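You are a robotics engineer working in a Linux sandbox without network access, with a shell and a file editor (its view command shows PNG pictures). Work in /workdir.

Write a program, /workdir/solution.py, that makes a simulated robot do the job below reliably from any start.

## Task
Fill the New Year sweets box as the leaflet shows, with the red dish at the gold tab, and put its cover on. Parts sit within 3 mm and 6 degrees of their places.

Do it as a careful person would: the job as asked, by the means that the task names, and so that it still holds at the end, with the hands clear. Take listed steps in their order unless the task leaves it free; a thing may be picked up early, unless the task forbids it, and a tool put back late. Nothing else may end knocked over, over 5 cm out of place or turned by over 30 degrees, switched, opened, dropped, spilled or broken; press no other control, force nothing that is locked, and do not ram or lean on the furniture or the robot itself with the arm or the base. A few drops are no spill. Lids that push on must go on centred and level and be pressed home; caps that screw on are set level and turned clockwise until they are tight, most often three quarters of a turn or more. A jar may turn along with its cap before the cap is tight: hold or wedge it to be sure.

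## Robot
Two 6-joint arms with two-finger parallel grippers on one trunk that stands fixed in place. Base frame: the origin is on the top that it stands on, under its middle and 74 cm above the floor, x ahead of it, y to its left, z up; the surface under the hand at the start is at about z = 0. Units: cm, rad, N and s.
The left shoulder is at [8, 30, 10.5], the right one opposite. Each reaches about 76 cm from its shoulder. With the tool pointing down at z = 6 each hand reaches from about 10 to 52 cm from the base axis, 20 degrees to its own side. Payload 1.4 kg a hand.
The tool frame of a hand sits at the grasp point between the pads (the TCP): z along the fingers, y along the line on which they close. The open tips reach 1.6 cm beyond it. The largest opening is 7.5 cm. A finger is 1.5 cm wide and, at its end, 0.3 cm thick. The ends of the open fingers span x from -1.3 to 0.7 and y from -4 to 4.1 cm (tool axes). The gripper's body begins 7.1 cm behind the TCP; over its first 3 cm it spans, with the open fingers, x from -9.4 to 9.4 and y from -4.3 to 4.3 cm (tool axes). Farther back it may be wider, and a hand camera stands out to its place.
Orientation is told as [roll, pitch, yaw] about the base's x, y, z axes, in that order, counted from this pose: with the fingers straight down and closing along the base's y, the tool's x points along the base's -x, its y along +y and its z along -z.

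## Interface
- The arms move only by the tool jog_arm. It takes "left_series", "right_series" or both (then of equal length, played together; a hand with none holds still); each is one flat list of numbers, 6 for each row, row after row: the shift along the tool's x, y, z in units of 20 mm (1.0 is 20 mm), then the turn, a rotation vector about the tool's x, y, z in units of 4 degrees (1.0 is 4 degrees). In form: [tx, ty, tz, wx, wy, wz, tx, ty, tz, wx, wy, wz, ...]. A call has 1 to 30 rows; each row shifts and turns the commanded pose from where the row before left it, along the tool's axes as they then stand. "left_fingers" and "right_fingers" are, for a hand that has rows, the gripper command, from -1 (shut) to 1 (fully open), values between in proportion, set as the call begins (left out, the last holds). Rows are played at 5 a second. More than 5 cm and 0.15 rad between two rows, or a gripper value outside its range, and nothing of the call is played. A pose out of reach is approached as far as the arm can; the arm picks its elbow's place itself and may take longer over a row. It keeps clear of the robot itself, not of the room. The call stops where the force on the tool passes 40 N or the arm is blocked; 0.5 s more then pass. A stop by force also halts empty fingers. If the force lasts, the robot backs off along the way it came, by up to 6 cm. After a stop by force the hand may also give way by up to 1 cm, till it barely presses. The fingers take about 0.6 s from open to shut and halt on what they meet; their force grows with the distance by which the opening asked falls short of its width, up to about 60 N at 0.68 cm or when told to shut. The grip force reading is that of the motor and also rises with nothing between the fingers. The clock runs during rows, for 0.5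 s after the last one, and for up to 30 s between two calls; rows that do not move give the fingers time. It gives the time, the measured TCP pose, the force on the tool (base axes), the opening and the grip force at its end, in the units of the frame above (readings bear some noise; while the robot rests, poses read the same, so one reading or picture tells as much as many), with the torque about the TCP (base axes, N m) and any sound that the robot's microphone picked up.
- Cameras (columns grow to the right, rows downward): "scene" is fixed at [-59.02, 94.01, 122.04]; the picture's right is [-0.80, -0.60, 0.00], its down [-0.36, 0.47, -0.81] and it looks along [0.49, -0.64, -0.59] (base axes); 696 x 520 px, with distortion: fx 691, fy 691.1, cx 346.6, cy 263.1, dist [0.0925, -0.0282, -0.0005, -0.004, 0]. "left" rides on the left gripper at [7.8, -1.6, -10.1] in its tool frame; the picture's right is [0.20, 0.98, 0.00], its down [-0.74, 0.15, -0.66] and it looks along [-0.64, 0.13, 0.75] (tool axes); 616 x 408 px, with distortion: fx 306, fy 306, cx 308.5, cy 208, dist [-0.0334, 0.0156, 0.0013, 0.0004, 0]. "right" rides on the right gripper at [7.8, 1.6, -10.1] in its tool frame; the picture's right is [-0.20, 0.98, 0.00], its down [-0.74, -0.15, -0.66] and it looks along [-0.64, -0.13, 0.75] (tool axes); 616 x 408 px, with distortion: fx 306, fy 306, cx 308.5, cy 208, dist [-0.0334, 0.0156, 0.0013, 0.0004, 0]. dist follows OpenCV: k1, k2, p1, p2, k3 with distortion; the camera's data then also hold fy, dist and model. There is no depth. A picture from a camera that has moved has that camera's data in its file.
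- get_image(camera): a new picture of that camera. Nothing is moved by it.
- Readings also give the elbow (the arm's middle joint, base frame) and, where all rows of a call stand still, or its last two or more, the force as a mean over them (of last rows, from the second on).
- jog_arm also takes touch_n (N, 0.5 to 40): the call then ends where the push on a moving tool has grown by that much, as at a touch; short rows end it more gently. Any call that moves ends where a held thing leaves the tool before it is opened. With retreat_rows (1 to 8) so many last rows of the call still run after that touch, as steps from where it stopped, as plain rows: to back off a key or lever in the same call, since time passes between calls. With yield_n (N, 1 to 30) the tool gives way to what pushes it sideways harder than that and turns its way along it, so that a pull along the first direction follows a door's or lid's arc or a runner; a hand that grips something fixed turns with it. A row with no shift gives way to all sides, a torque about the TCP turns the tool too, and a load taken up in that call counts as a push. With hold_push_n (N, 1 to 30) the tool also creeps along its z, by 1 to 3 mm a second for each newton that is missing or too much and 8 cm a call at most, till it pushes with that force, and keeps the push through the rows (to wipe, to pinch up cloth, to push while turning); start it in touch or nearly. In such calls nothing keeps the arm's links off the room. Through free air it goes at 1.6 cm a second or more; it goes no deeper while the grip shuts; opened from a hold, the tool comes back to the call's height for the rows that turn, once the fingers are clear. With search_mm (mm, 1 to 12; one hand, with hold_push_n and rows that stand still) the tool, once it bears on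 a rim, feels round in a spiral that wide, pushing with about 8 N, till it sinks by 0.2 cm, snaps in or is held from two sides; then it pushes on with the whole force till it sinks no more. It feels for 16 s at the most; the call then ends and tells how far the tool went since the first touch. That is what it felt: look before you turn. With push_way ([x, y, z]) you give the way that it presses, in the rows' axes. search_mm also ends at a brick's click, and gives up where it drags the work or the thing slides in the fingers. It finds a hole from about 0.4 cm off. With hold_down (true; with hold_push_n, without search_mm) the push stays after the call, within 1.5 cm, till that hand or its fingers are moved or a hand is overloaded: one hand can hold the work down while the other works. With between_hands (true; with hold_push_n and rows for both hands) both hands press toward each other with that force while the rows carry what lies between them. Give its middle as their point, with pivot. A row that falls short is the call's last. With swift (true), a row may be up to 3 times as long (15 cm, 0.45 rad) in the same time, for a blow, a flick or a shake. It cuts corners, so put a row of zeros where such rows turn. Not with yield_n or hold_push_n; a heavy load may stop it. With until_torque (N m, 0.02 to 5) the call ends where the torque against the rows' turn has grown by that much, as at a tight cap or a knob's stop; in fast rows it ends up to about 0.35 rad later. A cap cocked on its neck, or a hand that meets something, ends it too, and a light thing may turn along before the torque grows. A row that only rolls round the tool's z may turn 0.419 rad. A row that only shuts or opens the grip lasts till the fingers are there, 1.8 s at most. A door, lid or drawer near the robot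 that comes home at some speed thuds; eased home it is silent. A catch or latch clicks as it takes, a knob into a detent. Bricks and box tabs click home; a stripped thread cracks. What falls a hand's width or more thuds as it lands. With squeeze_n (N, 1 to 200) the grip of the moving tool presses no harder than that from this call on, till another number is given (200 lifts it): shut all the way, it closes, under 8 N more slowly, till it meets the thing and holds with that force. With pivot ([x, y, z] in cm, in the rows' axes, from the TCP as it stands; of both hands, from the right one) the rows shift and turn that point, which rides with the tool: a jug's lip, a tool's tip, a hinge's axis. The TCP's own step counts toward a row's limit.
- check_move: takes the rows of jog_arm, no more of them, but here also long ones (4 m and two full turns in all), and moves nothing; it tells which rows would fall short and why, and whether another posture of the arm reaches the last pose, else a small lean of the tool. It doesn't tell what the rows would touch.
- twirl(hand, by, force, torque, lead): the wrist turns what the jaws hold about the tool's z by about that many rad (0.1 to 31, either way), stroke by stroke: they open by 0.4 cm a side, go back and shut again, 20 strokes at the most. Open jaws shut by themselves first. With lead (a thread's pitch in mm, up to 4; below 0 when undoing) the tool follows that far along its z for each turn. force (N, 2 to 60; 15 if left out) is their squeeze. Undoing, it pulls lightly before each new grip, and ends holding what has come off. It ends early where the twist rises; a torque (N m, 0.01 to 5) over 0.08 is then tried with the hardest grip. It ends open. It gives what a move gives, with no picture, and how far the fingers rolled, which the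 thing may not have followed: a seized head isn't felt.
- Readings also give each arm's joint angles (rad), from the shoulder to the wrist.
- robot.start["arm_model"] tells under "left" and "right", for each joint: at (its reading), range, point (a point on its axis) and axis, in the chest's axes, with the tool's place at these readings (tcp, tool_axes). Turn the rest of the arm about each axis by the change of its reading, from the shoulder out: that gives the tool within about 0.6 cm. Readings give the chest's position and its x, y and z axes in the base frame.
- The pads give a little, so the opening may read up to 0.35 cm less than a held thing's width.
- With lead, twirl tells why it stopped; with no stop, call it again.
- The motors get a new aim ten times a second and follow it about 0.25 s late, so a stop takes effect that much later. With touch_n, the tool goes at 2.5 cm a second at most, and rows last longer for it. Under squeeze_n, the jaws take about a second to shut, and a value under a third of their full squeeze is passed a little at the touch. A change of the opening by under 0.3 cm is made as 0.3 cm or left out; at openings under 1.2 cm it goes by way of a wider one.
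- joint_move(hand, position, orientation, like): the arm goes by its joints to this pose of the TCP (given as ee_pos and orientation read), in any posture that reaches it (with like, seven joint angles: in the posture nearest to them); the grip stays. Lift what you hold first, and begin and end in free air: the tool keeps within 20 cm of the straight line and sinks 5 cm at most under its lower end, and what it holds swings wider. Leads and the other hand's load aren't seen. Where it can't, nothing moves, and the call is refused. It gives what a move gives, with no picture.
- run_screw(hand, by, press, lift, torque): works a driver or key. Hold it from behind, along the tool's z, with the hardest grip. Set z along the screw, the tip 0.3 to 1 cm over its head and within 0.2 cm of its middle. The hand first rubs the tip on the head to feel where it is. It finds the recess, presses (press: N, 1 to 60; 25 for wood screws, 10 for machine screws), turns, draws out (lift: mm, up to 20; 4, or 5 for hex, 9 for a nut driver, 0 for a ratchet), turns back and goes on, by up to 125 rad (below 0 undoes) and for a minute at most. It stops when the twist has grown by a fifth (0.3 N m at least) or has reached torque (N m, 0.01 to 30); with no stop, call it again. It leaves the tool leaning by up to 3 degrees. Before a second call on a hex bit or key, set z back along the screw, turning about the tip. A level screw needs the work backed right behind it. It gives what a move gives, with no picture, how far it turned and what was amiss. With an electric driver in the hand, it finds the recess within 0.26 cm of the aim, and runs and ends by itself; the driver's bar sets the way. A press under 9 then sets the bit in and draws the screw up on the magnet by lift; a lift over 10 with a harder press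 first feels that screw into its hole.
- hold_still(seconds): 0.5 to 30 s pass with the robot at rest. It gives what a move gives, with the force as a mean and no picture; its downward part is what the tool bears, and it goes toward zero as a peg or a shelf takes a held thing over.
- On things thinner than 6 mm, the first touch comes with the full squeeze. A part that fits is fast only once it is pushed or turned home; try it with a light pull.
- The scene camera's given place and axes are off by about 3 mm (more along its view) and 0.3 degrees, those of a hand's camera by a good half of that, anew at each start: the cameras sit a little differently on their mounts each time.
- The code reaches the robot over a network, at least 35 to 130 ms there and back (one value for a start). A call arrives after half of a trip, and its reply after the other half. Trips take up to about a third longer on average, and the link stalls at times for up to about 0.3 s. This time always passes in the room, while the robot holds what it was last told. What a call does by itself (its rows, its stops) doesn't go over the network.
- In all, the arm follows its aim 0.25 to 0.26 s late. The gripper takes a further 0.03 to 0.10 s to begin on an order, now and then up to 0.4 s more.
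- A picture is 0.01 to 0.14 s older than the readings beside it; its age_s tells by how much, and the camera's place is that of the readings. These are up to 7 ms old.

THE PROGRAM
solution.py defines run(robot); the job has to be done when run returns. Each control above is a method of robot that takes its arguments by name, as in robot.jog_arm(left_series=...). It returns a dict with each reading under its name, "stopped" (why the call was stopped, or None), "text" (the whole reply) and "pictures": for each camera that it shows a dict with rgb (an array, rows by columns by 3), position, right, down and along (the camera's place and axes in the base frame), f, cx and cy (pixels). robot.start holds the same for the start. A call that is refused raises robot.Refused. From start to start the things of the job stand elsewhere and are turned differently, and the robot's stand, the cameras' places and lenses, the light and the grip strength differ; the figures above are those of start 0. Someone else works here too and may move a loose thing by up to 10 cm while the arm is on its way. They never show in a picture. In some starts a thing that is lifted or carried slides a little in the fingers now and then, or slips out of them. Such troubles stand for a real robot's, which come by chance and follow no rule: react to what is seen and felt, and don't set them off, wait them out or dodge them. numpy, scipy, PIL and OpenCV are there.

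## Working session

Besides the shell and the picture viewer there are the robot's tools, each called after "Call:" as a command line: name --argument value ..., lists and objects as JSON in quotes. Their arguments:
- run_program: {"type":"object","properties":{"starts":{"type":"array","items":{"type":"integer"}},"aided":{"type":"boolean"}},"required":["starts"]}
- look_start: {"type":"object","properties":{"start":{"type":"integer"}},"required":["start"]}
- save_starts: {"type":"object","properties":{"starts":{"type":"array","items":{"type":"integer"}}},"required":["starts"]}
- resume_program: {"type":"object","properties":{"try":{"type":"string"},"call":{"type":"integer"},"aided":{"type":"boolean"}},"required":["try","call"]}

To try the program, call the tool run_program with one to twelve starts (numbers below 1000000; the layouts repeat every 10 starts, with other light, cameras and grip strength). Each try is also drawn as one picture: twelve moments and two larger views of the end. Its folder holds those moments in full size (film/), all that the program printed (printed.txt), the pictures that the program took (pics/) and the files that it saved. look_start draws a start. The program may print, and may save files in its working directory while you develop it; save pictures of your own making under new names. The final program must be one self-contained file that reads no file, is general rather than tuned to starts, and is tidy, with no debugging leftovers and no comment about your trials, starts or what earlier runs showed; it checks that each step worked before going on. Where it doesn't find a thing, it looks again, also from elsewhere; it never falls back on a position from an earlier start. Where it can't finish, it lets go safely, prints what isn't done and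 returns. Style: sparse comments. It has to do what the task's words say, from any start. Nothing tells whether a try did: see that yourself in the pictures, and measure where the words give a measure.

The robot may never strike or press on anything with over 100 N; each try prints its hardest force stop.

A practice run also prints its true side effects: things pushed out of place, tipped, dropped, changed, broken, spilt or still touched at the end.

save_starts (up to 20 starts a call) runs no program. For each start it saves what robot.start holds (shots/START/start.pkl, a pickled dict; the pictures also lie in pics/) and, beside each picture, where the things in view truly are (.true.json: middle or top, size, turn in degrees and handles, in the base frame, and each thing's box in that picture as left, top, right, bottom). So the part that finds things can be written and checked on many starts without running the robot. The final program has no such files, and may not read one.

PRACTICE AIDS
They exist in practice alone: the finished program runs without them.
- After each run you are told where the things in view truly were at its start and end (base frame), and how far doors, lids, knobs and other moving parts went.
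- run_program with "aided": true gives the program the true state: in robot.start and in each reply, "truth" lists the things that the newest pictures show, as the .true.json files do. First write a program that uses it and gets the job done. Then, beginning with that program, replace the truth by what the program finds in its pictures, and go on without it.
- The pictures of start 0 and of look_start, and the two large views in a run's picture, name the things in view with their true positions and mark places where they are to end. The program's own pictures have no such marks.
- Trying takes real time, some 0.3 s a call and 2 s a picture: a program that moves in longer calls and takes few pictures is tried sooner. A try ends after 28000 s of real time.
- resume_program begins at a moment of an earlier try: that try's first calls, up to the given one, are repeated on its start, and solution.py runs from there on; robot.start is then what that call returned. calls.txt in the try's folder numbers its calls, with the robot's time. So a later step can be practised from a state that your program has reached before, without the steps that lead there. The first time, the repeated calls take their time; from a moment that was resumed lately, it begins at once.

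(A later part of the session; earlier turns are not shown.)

```bash
cd /workdir; cat src/f_job.py
```

```text
# ---------------------------------------------------------------- the job

OPENINGS = {**dict.fromkeys(SECTORS, 2.), 'purple': 3.4, 'cover': 5.}
WIDTHS = {**dict.fromkeys(SECTORS, .25), 'purple': 1.45, 'cover': 2.45}
TIP_HEIGHTS = {**dict.fromkeys(SECTORS, 1.65), 'purple': 2.8, 'cover': 6.3}
LEVELS = {**dict.fromkeys(STEPS, ((4.7, .18), (2.65, .12))), 'cover': ((4.8, .3), (3.5, .12))}
HOOK_OPENING = .3
ROLLS = (0, 1., -1., 1.8, -1.8)
SAG = 2.  # how far a carried thing may hang below its path
SIGHT_LINE = np.array([-np.sin(.42), -.06, np.cos(.42)])


def carry_height(name):
    return 10. if name == 'cover' else 7.8


def aim_of(name, place):
    return np.r_[place[:2, 3], 7. if name == 'cover' else 2.]


def hand_axes(yaw, tilt):
    return about_z(yaw) @ rotation([0, -tilt, 0]) @ FINGERS_DOWN


def corner_room(name, grasp):
    """How far the fingers, shut on one wall of a dish, stay from its other walls."""
    if name not in SECTORS:
        return np.inf
    (normals, offsets), points = SHAPES[name].inner, apply(grasp, hand_points(DISH_WALL, 50))
    points = points[(points[:, 2] < DISH_HEIGHT) & (outside((normals, offsets), points) < .1)]
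    others = np.abs(normals @ grasp[:2, 1]) < .8
    return -outside((normals[others], offsets[others]), points).max()


@functools.cache
def grasps_of(name):
    """Tool poses in the thing's frame, each with a penalty."""
    if name in SECTORS:
        wall = sector_outline(DISH_WALL / 2)
        walls = [(wall[-1], wall[0], (.33, .43, .57, .67), 0), (wall[0], wall[1], (.35, .55, .7), 1), (wall[-2], wall[-1], (.3, .45, .65), 1)]
        walls += [(wall[i], wall[i + 1], (.5,), 1.6) for i in range(2, 6)]
        bites = [(a + (b - a) * share, np.arctan2(*(b - a)[::-1]) + flip, penalty)
                 for a, b, shares, penalty in walls for share in shares for flip in (0, np.pi)]
    else:
        bites = [((0, 0), 0, 0)]
    grasps = []
    for (bite, yaw, penalty), tilt in itertools.product(bites, np.radians([-28, -14, 0, 10, 20, 28, 36, 43, 50, 57])):
        grasp = pose([*bite, 0], hand_axes(yaw, tilt)) @ pose(-BITE)
        tips = BOX_WALL - FLOOR + .27 if bite[0] > 3 else TIP_HEIGHTS[name]
        grasp = raised(grasp, tips - apply(grasp, finger_sections(0, 1))[..., 2].min())
        room = corner_room(name, grasp)
        if room > .35 and SHAPES[name].clearance(apply(grasp, hand_points(OPENINGS[name] + .3)), with_knob=False) > .05:
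            grasps.append((grasp, penalty + 2 * max(tilt, -2 * tilt) + .2 / room))
    return grasps


def steepness(name, grasp):
    """Penalty for a grasp from which the hand camera sees too little of a dish to seat it."""
    return 8 * max(0, lean_of(-grasp) - .45) if name in SECTORS else 0


def turns_of(name):
    return [upright(0, 0, yaw) for yaw in ([0] if name in SECTORS else np.radians(np.arange(0, 360, 10)))]


def through(stops):
    return [q for a, b in zip(stops, stops[1:]) for q in np.linspace(a, b, int(np.abs(b - a).max() / .05) + 2)[1:]]


class Job:
    def __init__(self, robot):
        self.robot = robot
        self.arm = Arm(robot, 'right')
        self.world = World(robot, self.arm)
        self.failed, self.origin, self.in_doubt = [], None, False

    # ---- moving about

    def room(self, T, points, without=()):
        """Clearance of points that ride on the tool, from the things and from the arm's own foot."""
        points = apply(T, points)
        own = min(length(points[:, :2] - self.arm.base).min() - 5.3, self.arm.polar(T[:3, 3])[0] - 14)
        return min(own, self.world.clearance(points, without))

    def is_clear(self, path):
        points, start = hand_points(self.arm.opening), self.arm.tool(self.arm.aim)
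        if self.world.held:
            hull = SHAPES[self.world.held].hull
            points = np.vstack([points, apply(self.world.in_hand, np.vstack([hull, hull - SAG * UP]))])
        needed = min(.6, self.room(start, points) - .1)
        return all(self.room(self.arm.tool(q), points) > needed for q in path)

    def perch(self, q):
        """A raised, drawn-in posture with the azimuth and the roll of q."""
        high = self.arm.reach(pose(self.arm.cartesian(30, 0, 18), hand_axes(0, .3)))
        return np.r_[q[0], high[1:5], q[5]]

    def free_routes(self, goal):
        start = self.arm.q
        for stops in ([], [self.perch((start + goal) / 2)], [self.perch(start), self.perch(goal)]):
            yield through([start, *stops, goal])

    def is_allowed(self, T):
        """Whether the robot can take the pose without meeting itself."""
        start, goal, above = self.arm.q, self.arm.joints(T), self.arm.joints(raised(T, 5.))
        return goal is not None and above is not None and self.arm.can_follow(through([start, self.perch(start), self.perch(goal), above, goal]))

    def level_routes(self, T, goal):
        """Paths on which the held thing stays level."""
        arm, start = self.arm, self.arm.tool(self.arm.aim)
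        turn = (goal - arm.aim) @ [1, 0, 0, 0, 0, -1]
        turn += wrap(yaw_of(T @ inv(start)) - turn)
        rest = rotation_vector((about_z(turn) @ start[:3, :3]).T @ T[:3, :3])
        a, b = [np.r_[arm.polar(end[:3, 3]), end[2, 3]] for end in (start, T)]
        count = int(max(length(T[:3, 3] - start[:3, 3]) / 1.5, abs(turn) / .08, length(rest) / .05)) + 1
        for inward, upward in ((0, 0), (0, 2), (6, 0), (-6, 0), (6, 3), (-6, 3), (12, 0)):
            path = []
            for t in np.linspace(0, 1, count + 1)[1:]:
                place = a + (b - a) * t + np.array([-inward, 0, upward]) * min(1, 4 * t, 4 - 4 * t)
                path.append(arm.joints(pose(arm.cartesian(*place), about_z(turn * t) @ start[:3, :3] @ rotation(rest * t)), .005))
            if all(q is not None for q in path):
                yield path

    def travel(self, T):
        goal = self.arm.joints(T, .005)
        if goal is None:
            return False
        for path in self.level_routes(T, goal) if self.world.held else self.free_routes(goal):
            if self.is_clear(path) and self.arm.can_follow(path):
                return self.arm.play(self.thinned(path), pace=2.2 if self.world.held else 4.)
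        debug('NO ROUTE', T[:3, 3])  #dbg
        return False

    @staticmethod
    def thinned(path):
        return path[::-1][::2][::-1]

    def park_left_arm(self):
        left = Arm(self.robot, 'left')
        radius, azimuth = left.polar(left.reading[:3, 3])
        stops = [(radius, azimuth, 14.), (30., (azimuth + 1.4) / 2, 15.), (24., 1.4, 15.)]
        left.play([left.reach(pose(left.cartesian(*stop), hand_axes(stop[1], .15))) for stop in stops], pace=4.)

    # ---- looking

    def view_from(self, target, roll, distance=25., least_tilt=0.):
        """Moves so that the hand camera sees the target clear of the fingers."""
        (radius, azimuth), points = self.arm.polar(target), hand_points(self.arm.opening)
        for beyond, tilt, farther in itertools.product((0, 4, 8), np.arange(least_tilt, 1., .15), (0, 5, 10, -4)):
            R = about_z(azimuth) @ rotation([0, -tilt, 0]) @ hand_axes(roll, 0)
            middle = self.arm.cartesian(radius + beyond, azimuth, target[2])
            T = pose(middle - R @ ((distance + farther) * SIGHT_LINE + self.world.mount[:3, 3]), R)
            if (self.arm.joints(T, .06) is not None and apply(T, points)[:, 2].min() > 8.5
                    and self.room(T, points) > 1.5 and self.travel(T)):
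                return True
        return False

    def find(self, name):
        """Looks at a thing where it is thought to be, then by the scene camera, then all over the table."""
        world = self.world
        for attempt in range(2):
            if name in world.poses:
                for roll in ROLLS:
                    if self.view_from(aim_of(name, world.poses[name]), roll) and name in world.look(name):
                        return
            world.sure.discard(name)
            if attempt == 0:
                world.overview([name])
        sweep = [(26, azimuth, -1.5) for azimuth in (-.9, -1.5, -.3, .3, .9)] + [(50, azimuth, 0) for azimuth in (.9, .3, -.3, -.9, -1.5)]
        for radius, azimuth, roll in sweep:
            if self.view_from(self.arm.cartesian(radius, azimuth, 2.), roll, 28.) and name in world.look(name):
                return
        raise Trouble(f'the {name} part is not to be found')

    def find_box(self):
        """Looks at the box from several sides, until the arm is calibrated on it and its tab is known."""
        world = self.world
        self.find('box')
        for roll, distance, tilt, aside in ((1.3, 25, 0, 0), (-1.3, 25, 0, 0), (0, 30, .4, 0), (-.6, 24, 0, -8), (1.9, 25, 0, 0),
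                                            (-1.9, 25, 0, 0), (0, 22, 0, 8), (1.3, 22, 0, -8), (-1.3, 22, 0, -8)):
            if world.pictures < 5 or not world.oriented:
                if self.view_from(aim_of('box', world.poses['box']) + [aside, 0, 0], roll, distance, tilt):
                    world.look('box')
        if not world.oriented:
            raise Trouble('the gold tab is not to be found')

    def survey(self):
        world = self.world
        self.park_left_arm()
        self.arm.grip(OPENINGS['red'])
        world.overview(SHAPES)
        self.find_box()
        for name in sorted(STEPS, key=lambda name: name not in world.poses):
            if name not in world.sure:
                self.find(name)

    def inspect(self):
        """Looks over the parts in the box. Returns whether all of them are still in their places."""
        world = self.world
        seated = set(world.in_box)
        unproven = set(seated)
        for roll in ROLLS[:3]:
            if unproven and self.view_from(aim_of('box', world.poses['box']), roll, 31.):
                unproven -= set(world.look('box', *unproven)) & set(world.in_box)
        debug('inspected', unproven)  #dbg
        for name in unproven:
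            world.in_box.pop(name, None)
            self.find(name)
        world.seen, self.in_doubt = {}, not seated <= set(world.in_box)
        return not self.in_doubt

    # ---- planning

    def effort(self, name, place, grasp):
        """How awkward it is to hold the thing at this place and to lift it; inf if it cannot be done."""
        T = place @ grasp
        ends = [self.arm.joints(T, .05)]
        ends.append(None if ends[0] is None else self.arm.joints(raised(T, max(4.5, carry_height(name) - 1.8 - place[2, 3]))))
        if ends[1] is None:
            return np.inf
        room = min(self.room(T, hand_points(OPENINGS[name] + .3), [name]), self.room(T, finger_tips(WIDTHS[name]), [name]) + .15)
        if room < .25:
            return np.inf
        stretch = max(0, .55 - ends[1][2]) + abs(ends[0][4] - np.pi / 2) / 2
        failures = sum(length(difference(T, other) * [1, 1, 1, 6, 6, 6]) < 1.5 for other in self.failed)
        return .1 / min(self.arm.chain.margin(q) for q in ends) + .4 / room + 3 * stretch + 2 * failures

    def holds(self, name, place, grasp):
        """Ways to hold the thing at the place, as (effort, tool pose), easiest first."""
        rated = [(self.effort(name, place @ turn, grasp), place @ turn @ grasp) for turn in turns_of(name)]
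        return sorted([pair for pair in rated if pair[0] < np.inf], key=lambda pair: pair[0])

    def options(self, name, place):
        """Grasps that work at the place, as (effort, tool pose, grasp), easiest first."""
        return sorted([(penalty + effort, T, grasp) for grasp, penalty in grasps_of(name)
                       for effort, T in self.holds(name, place, grasp)[:1]], key=lambda option: option[0])

    def first_allowed(self, moves):
        """The easiest of the moves (effort, tool pose to take, tool pose to leave, spot) that the robot allows."""
        for move in sorted(moves, key=lambda move: move[0])[:12]:
            if self.is_allowed(move[1]) and self.is_allowed(move[2]):
                return move
            debug('  not allowed', move[0], move[1][:3, 3], move[2][:3, 3])  #dbg
        return np.inf, None, None, None

    def plan(self, name, aside=False):
        """The tool pose to take the thing with, and a spot on the table if it is not to go straight into the box."""
        here, seat = self.world.poses[name], self.world.poses['box'] @ seat_of(name)
        picks = self.options(name, here)
        best = self.first_allowed([(first + second + steepness(name, grasp), take, leave, None) for first, take, grasp in picks
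                                   if not aside for second, leave in self.holds(name, seat, grasp)[:1]])
        debug('plan', name, len(picks), 'direct', best[0])  #dbg
        if best[0] > (4.5 if name in SECTORS else 12):
            finals, staged = [(0, grasp) for _, _, grasp in picks[:1]], []
            if not aside:
                finals = [(effort + steepness(name, grasp), grasp) for effort, _, grasp in self.options(name, seat)[:4]]
            for spot in itertools.islice(self.free_spots(name, here), 200):
                last = min((final + effort for final, grasp in finals for effort, _ in self.holds(name, spot, grasp)[:1]), default=np.inf)
                if last < best[0] - 1:
                    way = .05 * length((spot - here)[:2, 3])
                    staged += [(way + first + second + last, take, leave, spot) for first, take, grasp in picks[:8]
                               for second, leave in self.holds(name, spot, grasp)[:1]]
            staged = self.first_allowed(staged)
            debug('  staged', staged[0])  #dbg
            best = staged if staged[0] < np.inf else best
        if best[0] == np.inf:
            raise Trouble('there is no way to take it')
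        return best[1], best[3]

    def free_spots(self, name, near):
        """Free places on the table, within the spread of the things, nearest first."""
        world = self.world
        table = cv2.convexHull(np.array([self.arm.base, *[stay.place[:2] for stay in world.history]], np.float32))
        spots = [self.arm.cartesian(radius, azimuth, 0) for radius in range(23, 48, 3) for azimuth in np.arange(-2, 1.3, 3 / radius)]
        for spot in sorted(spots, key=lambda spot: length(spot - near[:3, 3])):
            if cv2.pointPolygonTest(table, (spot[0], spot[1]), True) > -2:
                for turn in np.radians(np.arange(0, 360, 30)) if name in SECTORS else [0]:
                    place = upright(*spot[:2], yaw_of(near) + turn)
                    if world.clearance(apply(raised(place, 2.), SHAPES[name].hull), [name]) > 1.8:
                        yield place

    # ---- handling

    def pick(self, name, T):
        """Takes the thing with the tool pose T and lifts it. Returns False if it has to be planned anew."""
        arm, world = self.arm, self.world
        planned, way = world.poses[name], world.poses[name][:3, 2]
        arm.grip(OPENINGS[name])
        self.failed.append(T)
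        if not self.travel(raised(T, 4.5, way)):
            raise Trouble('there is no way to it')
        if name not in world.look(name):
            raise Trouble('it is not in sight')
        place, grasp = turned_like(name, world.seen[name], planned), inv(planned) @ T
        change = difference(planned, place)
        debug('pick', name, change, 'grasp', grasp[:3, 3], np.degrees(lean_of(-grasp)), 'lean', np.degrees(lean_of(place)))  #dbg
        if length(change[:3]) > 1.2 or length(change[3:]) > .15 or self.effort(name, place, grasp) == np.inf:
            return False
        T, way = place @ grasp, place[:3, 2]
        if not arm.arrive(raised(T, 2.4, way), .15, 2) or arm.lower(T, 1.3, way) > .5:
            raise Trouble('the fingers did not get down to it')
        world.in_hand = taken = inv(arm.tool()) @ place
        world.handled.add(name)
        world.stays.pop(name, None)
        arm.grip(0)
        debug('gripped', arm.opening, arm.reply['right_finger_force'], arm.reply['right_wrist_force'], (arm.tool()[:3, 3] - T[:3, 3]) * 10)  #dbg
        if abs(arm.opening - WIDTHS[name]) > .2 + .15 * WIDTHS[name] or arm.opening < .08:
            raise Trouble('the fingers did not shut on it')
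        world.held, self.origin = name, place
        self.failed.pop()
        arm.rise(max(2., carry_height(name) - apply(place, SHAPES[name].hull)[:, 2].min()))
        if name not in world.look() and name not in world.look():
            raise Trouble('it does not show in the hand')
        slide = offset(name, taken, world.in_hand)
        debug('in hand', slide[:3] * 10, np.degrees(slide[3:]), arm.opening)  #dbg
        if slide[2] < -.5 or length(slide[3:]) > .2:
            raise Trouble('it has slid in the fingers')
        return True

    def hooks(self, name):
        """Tool poses with the fingertips just behind the near wall of a dish."""
        arm, place = self.arm, self.world.poses[name]
        radius, azimuth = arm.polar(place[:3, 3])
        for tilt, beyond in itertools.product(np.radians([35, 45, 52, 58, 63]), np.arange(-4, 2, .3)):
            tip = arm.cartesian(radius + beyond, azimuth, 2.3)
            T = pose(tip, about_z(azimuth) @ rotation([0, -tilt, 0]) @ hand_axes(-np.pi / 2, 0)) @ pose([-.2, 0, -1.6])
            if (outside(SHAPES[name].inner, apply(inv(place), tip[None]))[0] < 0 and self.room(T, hand_points(HOOK_OPENING, 30)) > .3
                    and arm.joints(T) is not None and arm.joints(raised(T, 3.5)) is not None):
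                yield T

    def draw_near(self, name):
        """Pulls a dish that stands too far off to be grasped toward the arm."""
        arm, world = self.arm, self.world
        arm.grip(HOOK_OPENING)
        T, place = next(self.hooks(name), None), world.poses[name]
        if T is None or not self.travel(raised(T, 3.5)):
            raise Trouble('it is out of reach')
        world.look(name)
        if length((world.poses[name] - place)[:2, 3]) > 1:
            return
        inward = -about_z(arm.polar(place[:3, 3])[1])[:, 0]
        points = np.vstack([hand_points(HOOK_OPENING), apply(inv(T) @ raised(place, 1.), SHAPES[name].hull)])
        pulls = list(itertools.takewhile(lambda pull: self.room(raised(T, pull, inward), points, [name]) > .3, range(1, 12)))
        if not pulls or not arm.arrive(raised(T, 2.), .3, 2) or arm.lower(T) > .7:
            raise Trouble('it cannot be drawn near')
        arm.play([arm.reach(raised(T, pull, inward)) - arm.lag for pull in pulls], pace=.7)
        arm.rise(4.)
        world.poses[name] = raised(place, pulls[-1], inward)
        world.stays.pop(name, None)
        self.find(name)

    def tool_for(self, name, place):
        """The tool pose that brings the held thing to the place; round things keep their present turn."""
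        return turned_like(name, place, self.arm.tool() @ self.world.in_hand) @ inv(self.world.in_hand)

    def carry(self, name, place):
        """Brings the held thing over the place."""
        holds = [T for _, T in self.holds(name, place, inv(self.world.in_hand))[:6]]
        T = self.tool_for(name, place)
        if not holds and self.arm.joints(T, .015) is not None and self.room(T, hand_points(OPENINGS[name]), [name]) > 0:
            holds = [T]
        return any(self.travel(raised(T, carry_height(name) - less - place[2, 3])) for less in (0, 1.5) for T in holds)

    def release(self):
        arm, world = self.arm, self.world
        name, world.held = world.held, None
        world.poses[name] = arm.tool() @ world.in_hand
        arm.grip(OPENINGS[name])
        arm.rise(5.)

    def set_down(self, name, spot):
        if not self.carry(name, spot):
            return False
        self.world.look()
        if self.world.clearance(apply(raised(spot, 2.), SHAPES[name].hull)) < .5:
            return False
        T = self.tool_for(name, spot)
        self.arm.arrive(raised(T, 1.5), .3, 1)
        if self.arm.lower(raised(T, -.2)) > 1.:
            self.arm.rise(3.)
            return False
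        self.release()
        self.world.look(name)
        return True

    def spot_box(self):
        """Looks for the box with a thing in the hand, if need be from higher up and from the sides."""
        world, start = self.world, self.arm.tool()
        for shift in ((0, 0, 0), (0, 0, 7), (9, 0, 7), (0, 9, 7), (-9, 0, 7), (0, -9, 7)):
            if (not any(shift) or self.travel(pose(shift) @ start)) and 'box' in world.look('box') and world.oriented:
                return
        world.oriented = False
        raise Trouble('the box does not show')

    def sight(self, name):
        """How far the held thing is from its seat."""
        world = self.world
        for _ in range(2):
            seen = world.look('box')
            if 'box' in seen and name in seen and world.oriented:
                miss = offset(name, seen['box'] @ seat_of(name), seen[name])
                if length(miss[:2]) < 2.5 and abs(miss[5]) < .3:
                    return miss
        raise Trouble('it does not show over its seat')

    def hover(self, name):
        """Brings the held thing over its seat, wherever the box stands by now."""
        world, seat = self.world, seat_of(name)
        for _ in range(4):
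            if not self.carry(name, world.poses['box'] @ seat):
                raise Trouble('there is no way to carry it')
            self.spot_box()
            miss = offset(name, world.seen['box'] @ seat, world.poses[name])
            if length(miss[:2]) < 1.5 and abs(miss[5]) < .2:
                return

    def seat_tool(self, name, level):
        """The tool pose that has the held thing straight over its seat, with its foot at the level."""
        seat = seat_of(name)
        return raised(self.tool_for(name, self.world.seen['box'] @ seat), level - seat[2, 3])

    def line_up(self, name, level, tolerance, straight_down=False):
        for attempt in range(5):
            if straight_down and attempt == 0:
                self.arm.lower(self.seat_tool(name, level), 1.2)
            else:
                self.arm.arrive(self.seat_tool(name, level), .1, 3)
            miss = self.sight(name)
            debug('insert', level, attempt, miss[:3] * 10, np.degrees(miss[3:]), self.arm.opening)  #dbg
            if length(miss[:2]) + 3 * abs(miss[5]) < tolerance + .02 * attempt:
                return

    def insert(self, name):
        """Lowers the held thing to its seat, lining it up above each rim that it has to pass."""
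        world, floor, (upper, lower) = self.world, seat_of(name)[2, 3], LEVELS[name]
        self.hover(name)
        self.line_up(name, *upper)
        for attempt in range(6):
            self.line_up(name, *lower, straight_down=attempt == 0)
            self.arm.lower(self.seat_tool(name, floor - .12))
            miss = self.sight(name)
            debug('bottom', miss[:3] * 10, np.degrees(miss[3:]))  #dbg
            if miss[2] < .4 + .04 * attempt and length(miss[:2]) < (.5 if name == 'cover' else .16 + .04 * attempt):
                self.release()
                world.stays['box'] = Stay(world.poses['box'])
                world.look('box', name)
                return True
            self.arm.rise(max(.5, lower[0] + .5 - floor - miss[2]))
        return False

    def free_hand(self):
        """Puts down what is held, if possible on a free spot, and lifts the hand."""
        arm, world = self.arm, self.world
        name = world.held
        try:
            if name:
                low = apply(arm.tool() @ world.in_hand, SHAPES[name].hull)[:, 2].min()
                if low < carry_height(name) - 1:
                    arm.rise(carry_height(name) - low)
                spots = (spot for spot in self.free_spots(name, self.origin) if self.holds(name, spot, inv(world.in_hand)))
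                if not any(self.set_down(name, spot) for spot in itertools.islice(spots, 8)):
                    arm.lower(raised(arm.tool(), -carry_height(name) - 1))
                    self.release()
                return
        except Slipped:
            pass
        self.let_go()

    def let_go(self):
        arm, world = self.arm, self.world
        if world.held:
            world.poses[world.held] = arm.tool() @ world.in_hand
        name, world.held, arm.gripping = world.held, None, False
        if arm.opening > .08:
            arm.grip(max(arm.opening, OPENINGS[name] if name else arm.opening + 1.5 * (arm.opening < 1.9)))
        arm.rise(np.clip(14 - arm.tool()[2, 3], 3, 8))

    def advance(self, name):
        """One attempt to bring the part nearer to its seat. What lies loose on the box is dealt with first."""
        world = self.world
        if not world.oriented:
            self.find_box()
        uncertain = world.loose() | ({name} if self.failed or name not in world.sure else set())
        for other in sorted(uncertain - set(world.seen)):
            self.find(other)
        if name in world.in_box:
            return
        topmost = world.topmost_on_box()
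        if not topmost and (self.in_doubt or name == 'cover') and not self.inspect():
            return
        moved = topmost or name
        if moved != 'cover' and not topmost and not self.options(moved, world.poses[moved]):
            self.draw_near(moved)
            return
        T, spot = self.plan(moved, aside=moved != name or topmost == 'cover')
        if self.pick(moved, T):
            if not (self.insert(moved) if spot is None else self.set_down(moved, spot)):
                raise Trouble('it did not go down to its place')
            if spot is None and moved not in world.in_box:
                world.seen, self.in_doubt = {}, True

    def assemble(self):
        world, attempts = self.world, dict.fromkeys(STEPS, 0)
        while name := next((name for name in STEPS if name not in world.in_box), None):
            attempts[name] += 1
            if attempts[name] == 1:
                self.failed = []
                save_state(self, name)  #dbg
            if attempts[name] > 14:
                raise Trouble(f'the {name} part would not go in')
            try:
                self.advance(name)
            except Trouble as trouble:
                debug('SLIPPED' if isinstance(trouble, Slipped) else 'TROUBLE', name, trouble)  #dbg
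                if isinstance(trouble, Slipped):
                    self.let_go()
                else:
                    self.free_hand()
                world.seen, self.in_doubt = {}, True

    def withdraw(self):
        if self.world.held or self.arm.gripping:
            self.free_hand()
        if not self.travel(self.arm.tool(self.perch(self.arm.q))):
            self.arm.rise(8.)


def run(robot):
    job = Job(robot)
    try:
        job.survey()
        debug('cal', np.degrees(job.arm.offsets), job.arm.shift, job.world.mount_error[:3], np.degrees(job.world.mount_error[3:]))  #dbg
        for n, T in job.world.poses.items(): debug(n, T[:2, 3], np.degrees(yaw_of(T)))  #dbg
        job.assemble()
    except (Trouble, robot.Refused) as trouble:
        print(f'Stopped: {trouble}. Not in place:', ', '.join(name for name in STEPS if name not in job.world.in_box))
    job.withdraw()
```

```bash
cd /workdir; cat src/a_geo.py src/b_chain.py src/b_hand.py src/c_shapes.py
```

```text
"""Fills the New Year sweets box and puts its cover on. Lengths are in cm, angles in rad."""
import functools
import itertools

import cv2
import numpy as np

UP = np.array([0., 0., 1.])
FINGERS_DOWN = np.diag([-1., 1., -1.])


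class Trouble(Exception):
    """A step did not work."""


class Slipped(Trouble):
    """The held thing has left the fingers."""


# ---------------------------------------------------------------- geometry

def rotation(vector):
    return cv2.Rodrigues(np.asarray(vector, float))[0]


def rotation_vector(R):
    return cv2.Rodrigues(np.ascontiguousarray(R))[0].ravel()


def about_z(angle):
    return rotation([0, 0, angle])


def wrap(angle):
    return (angle + np.pi) % (2 * np.pi) - np.pi


def pose(position=(0, 0, 0), R=None):
    T = np.eye(4)
    T[:3, 3] = position
    if R is not None:
        T[:3, :3] = R
    return T


def upright(x, y, yaw, z=0.):
    return pose([x, y, z], about_z(yaw))


def yaw_of(T):
    return np.arctan2(T[1, 0] - T[0, 1], T[0, 0] + T[1, 1])


def lean_of(T):
    return np.arccos(np.clip(T[2, 2], -1, 1))


def raised(T, height, way=UP):
    return pose(height * way) @ T


def inv(T):
    return pose(-T[:3, :3].T @ T[:3, 3], T[:3, :3].T)


def apply(T, points):
    return points @ T[:3, :3].T + T[:3, 3]


def nudged(T, change):
    return T @ pose(change[:3], rotation(change[3:]))


def difference(A, B):
    D = inv(A) @ B
    return np.r_[D[:3, 3], rotation_vector(D[:3, :3])]


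def length(vectors):
    return np.linalg.norm(vectors, axis=-1)


def ramp(x, low, high):
    return np.clip((x - low) / (high - low), 0, 1)


def circle(radius, corners=48):
    angles = np.arange(corners) * 2 * np.pi / corners
    return radius * np.c_[np.cos(angles), np.sin(angles)]


def at_height(points, z):
    return np.concatenate([points, np.full(points.shape[:-1] + (1,), z)], -1)


# ---------------------------------------------------------------- the arm

class Chain:
    """Kinematics. Joints: azimuth, shoulder, elbow, wrist pitch, wrist side tilt, roll."""

    def __init__(self, start, side):
        model, used = start['arm_model'][side], [0, 1, 3, 4, 5, 6]
        chest = np.array(start['chest position'])
        self.home = np.array(model['at'])[used]
        self.limits = np.array(model['range'])[used]
        self.points = p = np.array(model['point'])[used] + chest
        axes = np.array(model['axis'])[used]
        self.axes = a = axes / length(axes)[:, None]
        u, _, vt = np.linalg.svd(np.array(model['tool_axes']).T)
        self.tool = pose(np.array(model['tcp']) + chest, u @ vt)
        wrist = p[5] + a[5] * ((p[4] - p[5]) @ a[5])
        self.wrist = apply(inv(self.tool), wrist)
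        self.outward = np.cross(a[1], UP)
        self.links = [self.planar(v) for v in (p[1] - p[0], p[2] - p[1], p[3] - p[2], wrist - p[3])]

    def planar(self, vector):
        return complex(vector[2], vector @ self.outward)

    def frames(self, q):
        motions = [pose(p - R @ p, R) for p, R in zip(self.points, map(rotation, self.axes * (q - self.home)[:, None]))]
        return list(itertools.accumulate(motions, np.matmul))

    def forward(self, q):
        return self.frames(q)[-1] @ self.tool

    def inverse(self, T):
        wrist = apply(T, self.wrist) - self.points[0]
        azimuth = np.arctan2(wrist[1], wrist[0]) - np.arctan2(self.outward[1], self.outward[0])
        R = about_z(-azimuth) @ T[:3, :3] @ self.tool[:3, :3].T
        pitch_axis, side_axis, roll_axis = self.axes[[1, 4, 5]]
        pointing = R @ roll_axis
        handed = pitch_axis @ np.cross(side_axis, roll_axis)
        side = np.arcsin(np.clip(pitch_axis @ pointing * np.sign(handed), -1, 1))
        side -= np.arctan(pitch_axis @ roll_axis / handed)
        sideways = rotation(side_axis * side)
        pitch = np.angle(self.planar(pointing) / self.planar(sideways @ roll_axis))
        roll = rotation_vector((rotation(pitch_axis * pitch) @ sideways).T @ R) @ roll_axis
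        foot, upper, fore, hand = self.links
        span = complex(wrist[2], np.hypot(*wrist[:2])) - foot - hand * np.exp(1j * pitch)
        cosine = (abs(span) ** 2 - abs(upper) ** 2 - abs(fore) ** 2) / (2 * abs(upper) * abs(fore))
        if abs(cosine) > 1:
            return None
        bend = np.arccos(cosine)
        rise = np.angle(span) - np.angle(abs(upper) + abs(fore) * np.exp(1j * bend))
        shoulder = rise - np.angle(upper)
        elbow = rise + bend - np.angle(fore) - shoulder
        q = self.home + [azimuth * self.axes[0][2], shoulder, elbow, pitch - shoulder - elbow, side, roll]
        middle = self.limits.mean(1)
        return middle + wrap(q - middle)

    def margin(self, q):
        return min((q - self.limits[:, 0]).min(), (self.limits[:, 1] - q).min())


# Sections of a finger in tool axes: z, back x, front x, thickness at the back and at the front.
FINGER = np.array([[1.6, -.5, .9, .25, .25], [-1.27, -2.75, .78, .4, .66], [-5.45, -6.2, .75, .9, 2.4], [-7.1, -9.4, .75, 1.2, 2.4]])
BITE = np.array([-.1, 0, .9])
FULL_OPENING = 7.5
BODY = np.array([*itertools.product((-9.4, -4, 1.5), (-5, 0, 5), (-7.1, -10)),
                 *itertools.product((-11, -4.4, 2), (-4, 4), (-14, -19)),
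                 *itertools.product((6.8, 10), (0, 3.4), (-9, -12.5))])


def finger_sections(opening, side):
    return np.array([[[back, side * opening / 2, z], [front, side * opening / 2, z],
                      [front, side * (opening / 2 + thick), z], [back, side * (opening / 2 + thin), z]]
                     for z, back, front, thin, thick in FINGER])


def finger_tips(opening):
    sections = np.hstack([finger_sections(opening, side)[:2] for side in (1, -1)])
    return np.vstack([sections[0] + (sections[1] - sections[0]) * share for share in (0, .15, .3)])


def hand_points(opening, count=9):
    points = [BODY]
    for side in (1, -1):
        sections = finger_sections(opening, side)
        points += [a + (b - a) * share for a, b in zip(sections, sections[1:]) for share in np.linspace(0, 1, count)]
    return np.vstack(points)


class Arm:
    """Moves one arm. Joint vectors are motor readings; poses are corrected by offsets and shift."""

    def __init__(self, robot, side):
        self.robot, self.side = robot, side
        self.chain = Chain(robot.start, side)
        self.offsets, self.shift, self.lag = np.zeros(6), np.zeros(3), np.zeros(6)
        self.note(robot.start)
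        self.aim, self.gripping = self.q, False

    def note(self, reply):
        roll, pitch, yaw = reply[self.side + '_orientation']
        R = about_z(yaw) @ rotation([0, pitch, 0]) @ rotation([roll, 0, 0]) @ FINGERS_DOWN
        self.reading = pose(reply[self.side + '_ee_pos'], R)
        q = self.chain.inverse(self.reading)
        self.q = np.array(reply[self.side + '_joint angles'])[[0, 1, 3, 4, 5, 6]] if q is None else q
        self.opening, self.support = reply[self.side + '_opening'], reply[self.side + '_wrist_force'][2]
        self.reply = reply  #dbg

    @property
    def base(self):
        return self.chain.points[0][:2] + self.shift[:2]

    def polar(self, point):
        x, y = point[:2] - self.base
        return np.hypot(x, y), np.arctan2(y, x)

    def cartesian(self, radius, azimuth, z):
        return np.r_[self.base + radius * np.array([np.cos(azimuth), np.sin(azimuth)]), z]

    def tool(self, q=None):
        return pose(self.shift) @ self.chain.forward((self.q if q is None else q) + self.offsets)

    def joints(self, T, margin=.03):
        q = self.chain.inverse(pose(-self.shift) @ T)
        if q is None or self.chain.margin(q - self.offsets) < margin:
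            return None
        return q - self.offsets

    def series(self, path, start):
        poses = [self.chain.forward(q) for q in [start, *path]]
        steps = np.array([difference(a, b) for a, b in zip(poses, poses[1:])])
        return {self.side + '_series': (steps / ([2] * 3 + [np.radians(4)] * 3)).ravel().tolist()}

    def can_follow(self, path):
        coarse = path[::-1][::len(path) // 30 + 1][::-1]
        return 'every row is in reach' in self.robot.check_move(**self.series(coarse, self.aim))

    def play(self, path, pace=3., **options):
        """Follows the joint vectors and comes to rest. Returns False if the arm was stopped or fell short."""
        rows = []
        for a, b in zip([self.aim, *path], path):
            step = difference(self.chain.forward(a), self.chain.forward(b))
            count = int(max(length(step[:3]) / pace, length(step[3:]) / .125, np.abs(b - a).max() / .125)) + 1
            rows += [a + (b - a) * (i + 1) / count for i in range(count)]
        rows.append(rows[-1])
        for first in range(0, len(rows), 30):
            part = rows[first:first + 30]
            reply = self.robot.jog_arm(**self.series(part, self.aim), **options)
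            self.note(reply)
            stopped = reply['stopped'] or any('out of reach' in key for key in reply)
            self.aim = self.q if stopped else part[-1]
            if stopped: debug('STOP', reply['stopped'], [(k, reply[k]) for k in reply if 'reach' in k], self.tool()[:3, 3], self.opening)  #dbg
            if self.gripping and (self.opening < .08 or 'left the tool' in (reply['stopped'] or '')):
                raise Slipped('it has slipped out of the fingers')
            if stopped:
                return False
        return True

    def grip(self, opening):
        self.gripping = False
        if abs(opening - self.opening) > .15:
            self.play([self.aim] * 4, **{self.side + '_fingers': 2 * opening / FULL_OPENING - 1})
        self.gripping = opening == 0

    def reach(self, T):
        q = self.joints(T, .005)
        if q is None:
            raise Trouble('a pose is out of reach')
        return q

    def arrive(self, T, tolerance=.08, tries=4):
        """Comes down on T, every joint always from the same side, so that friction's lag repeats and is learnt."""
        q = self.reach(T)
        run_up = self.reach(raised(T, .8)) - q
        run_up[1:4] = np.sign(run_up[1:4]) * np.maximum(np.abs(run_up[1:4]), .018)
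        run_up[[0, 4, 5]] = .016
        for _ in range(tries):
            if not self.play([q + run_up - self.lag] * 2 + [q - self.lag]):
                return False
            miss = self.tool()[:3, 3] - T[:3, 3]
            self.lag = np.clip(self.lag + .75 * (self.q - q), -.06, .06)
            debug('  arrive', miss * 10, self.lag * 1e3)  #dbg
            if length(miss * [1, 1, .4]) < tolerance:
                break
        return True

    def lower(self, T, step=.8, way=UP):
        """Goes down to T in short steps, or until it bears on something. Returns how far above T the tool stayed."""
        height, in_air = (self.tool() - T)[:3, 3] @ way, self.support
        for rest in [*np.linspace(height, 0, int(abs(height) / step) + 2)[1:], 0, 0]:
            goal = raised(T, rest, way)
            q = self.reach(goal)
            free = self.play([q - self.lag], pace=.5)
            miss, bearing = (self.tool() - goal)[2, 3], self.support - in_air > 2.5
            debug('  lower', round(rest, 2), (self.tool() - goal)[:3, 3] * 10, self.reply[self.side + '_wrist_force'], self.opening)  #dbg
            if not free or miss > (.35 if bearing else 1.) or rest == 0 and (bearing or miss < .25):
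                break
            self.lag = self.lag + (.4 if rest else .7) * (self.q - q)
        return (self.tool() - T)[:3, 3] @ way

    def rise(self, height, way=UP):
        start = self.tool()
        path = [self.joints(raised(start, h, way), .005) for h in np.linspace(0, height, int(height) + 2)[1:]]
        path = list(itertools.takewhile(lambda q: q is not None, path))
        return bool(path) and self.play([q - self.lag * [1, 0, 0, 0, 1, 1] for q in path])


# ---------------------------------------------------------------- the things of the job

SECTORS = ('red', 'green', 'blue', 'yellow', 'white', 'pink')  # anticlockwise from the tab, as on the leaflet
STEPS = ('red', 'blue', 'green', 'pink', 'white', 'yellow', 'purple', 'cover')
FLOOR, FLANGE, DIVIDER, BOX_WALL = .97, 1.06, 2.16, 3.
DISH_HEIGHT, DISH_FILL, DISH_WALL, DISH_CHAMFER, DISH_CENTRE = 3.2, 1.5, .3, .43, 8.25

AWAY, FACING = -1, 1
# An edge counts where the face 'shown' is turned to the eye and the face 'hidden' away; 'into' points into its colour.
EDGE = np.dtype([('point', float, 3), ('along', float, 3), ('shown', float, 3), ('hidden', float, 3), ('into', float, 3),
                 ('weight', float), ('colour', 'U8')])


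def edge(corners, z, side, when, colour, weight=1., step=.35, top=True, closed=True, bevel=0.):
    """Samples of a level edge, seen when its side face (outer: 1, inner: -1) is AWAY from or FACING the eye."""
    samples = []
    for a, b in zip(corners, np.roll(corners, -1, 0) if closed else corners[1:]):
        along = np.r_[(b - a) / length(b - a), 0]
        outward = side * np.cross(along, UP)
        face = np.cos(bevel) * outward + np.sin(bevel) * UP
        faces = (10 * UP, face) if when == AWAY else (face, 0 * UP)
        count = max(1, round(length(b - a) / step))
        samples += [(np.r_[a + (b - a) * (i + .5) / count, z], along, *faces, -outward if top else UP, weight, colour)
                    for i in range(count)]
    return np.array(samples, EDGE)


def corner_edge(outline, index, colour):
    """Samples of a dish's upright corner, seen when it bounds the dish in the picture."""
    before, corner, after = at_height(np.roll(outline, 1 - index, 0)[:3], 0)
    ways = [(end - corner) / length(end - corner) for end in (before, after)]
    faces = [np.cross(UP, ways[0]), np.cross(ways[1], UP)]
    return np.array([(corner + z * UP, UP, faces[i], faces[1 - i], ways[i], 1., colour)
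                     for i in range(2) for z in np.linspace(.7, DISH_HEIGHT - .3, 9)], EDGE)


def side_planes(corners):
    sides = np.roll(corners, -1, 0) - corners
    normals = np.c_[sides[:, 1], -sides[:, 0]] / length(sides)[:, None]
    return normals, (normals * corners).sum(1)


def outside(planes, points):
    return (points[:, :2] @ planes[0].T - planes[1]).max(1)


class Shape:
    """A convex tray, perhaps with a knob (radius, top), and the edges by which it is recognised."""

    def __init__(self, outline, hollow, height, fill, edges, knob=None, opaque=True):
        self.outline, self.height, self.fill, self.knob, self.opaque = outline, height, fill, knob, opaque
        self.outer, self.inner = side_planes(outline), side_planes(hollow)
        self.edges = np.concatenate(edges)
        self.rim = self.edges[self.edges['point'][:, 2] >= height]
        self.sweets = at_height(np.vstack([hollow * share for share in (.3, .5, .7)]), fill + .3)
        around = edge(outline, 0, 1, AWAY, '', step=1.2)['point'][:, :2]
        around = np.vstack([around, outline])
        self.hull = np.vstack([at_height(around, 0), at_height(around, height), at_height(around / 2, 0)])

    def clearance(self, points, with_knob=True):
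        body = np.maximum(outside(self.outer, points), points[:, 2] - self.height)
        gaps = np.maximum(body, np.minimum(-outside(self.inner, points), points[:, 2] - self.fill))
        if self.knob and with_knob:
            gaps = np.minimum(gaps, np.maximum(length(points[:, :2]) - self.knob[0], points[:, 2] - self.knob[1]))
        return gaps.min()

    def hides(self, points, eye, margin):
        if not self.opaque:
            return np.zeros(len(points), bool)
        rays, z = eye - points, points[:, 2]
        within = (outside(self.outer, points) < -.1) & (z < self.height - .05) & (z > -.05)
        at_rim = points + rays * ((self.height - z) / np.maximum(rays[:, 2], 1e-6))[:, None]
        normals, offsets = self.outer
        gap = np.c_[points[:, :2] @ normals.T - offsets, z - self.height, -z] - margin
        rate = np.c_[rays[:, :2] @ normals.T, rays[:, 2], -rays[:, 2]]
        crossing = -gap / np.where(np.abs(rate) < 1e-9, 1e-9, rate)
        enters = np.where(rate < 0, crossing, 0).max(1).clip(0)
        leaves = np.where(rate >= 0, crossing, 1).min(1)
        buried = (z < self.fill - .3) & (margin > 0)
        return np.where(within, buried | (outside(self.inner, at_rim) > -.12), leaves > enters + .01)


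def sector_outline(inset=0.):
    """Corners of a sector dish about its middle; x points away from the box's axis."""
    outer, inner, gap = 12. - inset, 4.5 + inset, .27 + inset
    half_angle = np.pi / 6 - np.arcsin(gap / outer)
    angles = np.linspace(-half_angle, half_angle, 7)
    half_width = inner * np.tan(np.pi / 6) - gap / np.cos(np.pi / 6)
    arc = outer * np.c_[np.cos(angles), np.sin(angles)]
    return np.vstack([[inner, -half_width], arc, [inner, half_width]]) - [DISH_CENTRE, 0]


def dish_edges(outer, inner, sole, height, colour):
    foot = edge(outer, DISH_CHAMFER, 1, FACING, colour, .7, top=False)
    foot['hidden'] = (foot['shown'] - UP) / 5
    return [edge(outer, height, 1, AWAY, colour), edge(outer, height, 1, FACING, colour, .4),
            edge(inner, height, -1, AWAY, colour), edge(inner, height, -1, FACING, colour, .6),
            edge(inner, DISH_FILL, -1, FACING, colour, .3, top=False),
            foot, edge(sole, 0, 1, FACING, colour, .7, top=False, bevel=-.785)]


def sector_shape(colour):
    outer, inner = sector_outline(), sector_outline(DISH_WALL)
    edges = dish_edges(outer, inner, sector_outline(DISH_CHAMFER), DISH_HEIGHT, colour)
    return Shape(outer, inner, DISH_HEIGHT, DISH_FILL, edges + [corner_edge(outer, index, colour) for index in (0, 1, -2, -1)])


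def round_shape():
    edges = dish_edges(circle(4., 72), circle(3.68, 72), circle(4. - DISH_CHAMFER, 72), 3., 'purple') + [edge(circle(.775, 20), 5., 1, AWAY, 'gold')]
    return Shape(circle(4., 24), circle(3.68, 24), 3., DISH_FILL, edges, knob=(.78, 5.))


def box_shape():
    flange, outer, inner = circle(13.4, 120), circle(12.6, 120), circle(12.205, 120)
    edges = [edge(outer, BOX_WALL, 1, AWAY, 'box', step=.7), edge(inner, BOX_WALL, -1, AWAY, 'box', step=.7),
             edge(inner, FLOOR, -1, FACING, 'box', step=.7, top=False),
             edge(flange, FLANGE, 1, FACING, 'box', .15, step=.7, top=False), edge(flange, 1.17, 1, AWAY, 'box', .5, step=.7),
             edge(circle(4.338, 64), DIVIDER, 1, AWAY, 'gold'), edge(circle(4.157, 64), DIVIDER, -1, AWAY, 'gold')]
    for k, side in itertools.product(range(6), (1, -1)):
        divider = np.array([[4.9, side * .092], [11.9, side * .092]]) @ about_z(np.pi / 6 + k * np.pi / 3)[:2, :2].T
        edges.append(edge(divider, DIVIDER, -side, AWAY, 'gold', step=.5, closed=False))
    return Shape(circle(12.6), circle(12.2), BOX_WALL, DIVIDER, edges)


def cover_shape():
    edges = [edge(circle(13.235, 120), 5.635, 1, AWAY, 'glass', step=.7, bevel=.785),
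             edge(circle(13.48, 120), 5.29, 1, FACING, 'glass', step=.7, bevel=.785),
             edge(circle(13.29, 120), -.03, -1, FACING, 'glass', .7, step=.7, top=False),
             edge(circle(1.25, 36), 8.22, 1, AWAY, 'gold'), edge(circle(1.605, 36), 5.73, 1, FACING, 'gold', bevel=.6)]
    return Shape(circle(13.35), circle(1., 4), 5.6, 5.6, edges, knob=(1.3, 8.3), opaque=False)


SYMMETRY = {**dict.fromkeys(SECTORS, 2 * np.pi), 'box': np.pi / 3, 'purple': 1e-3, 'cover': 1e-3}
SHAPES = {**{name: sector_shape(name) for name in SECTORS},
          'purple': round_shape(), 'box': box_shape(), 'cover': cover_shape()}
```

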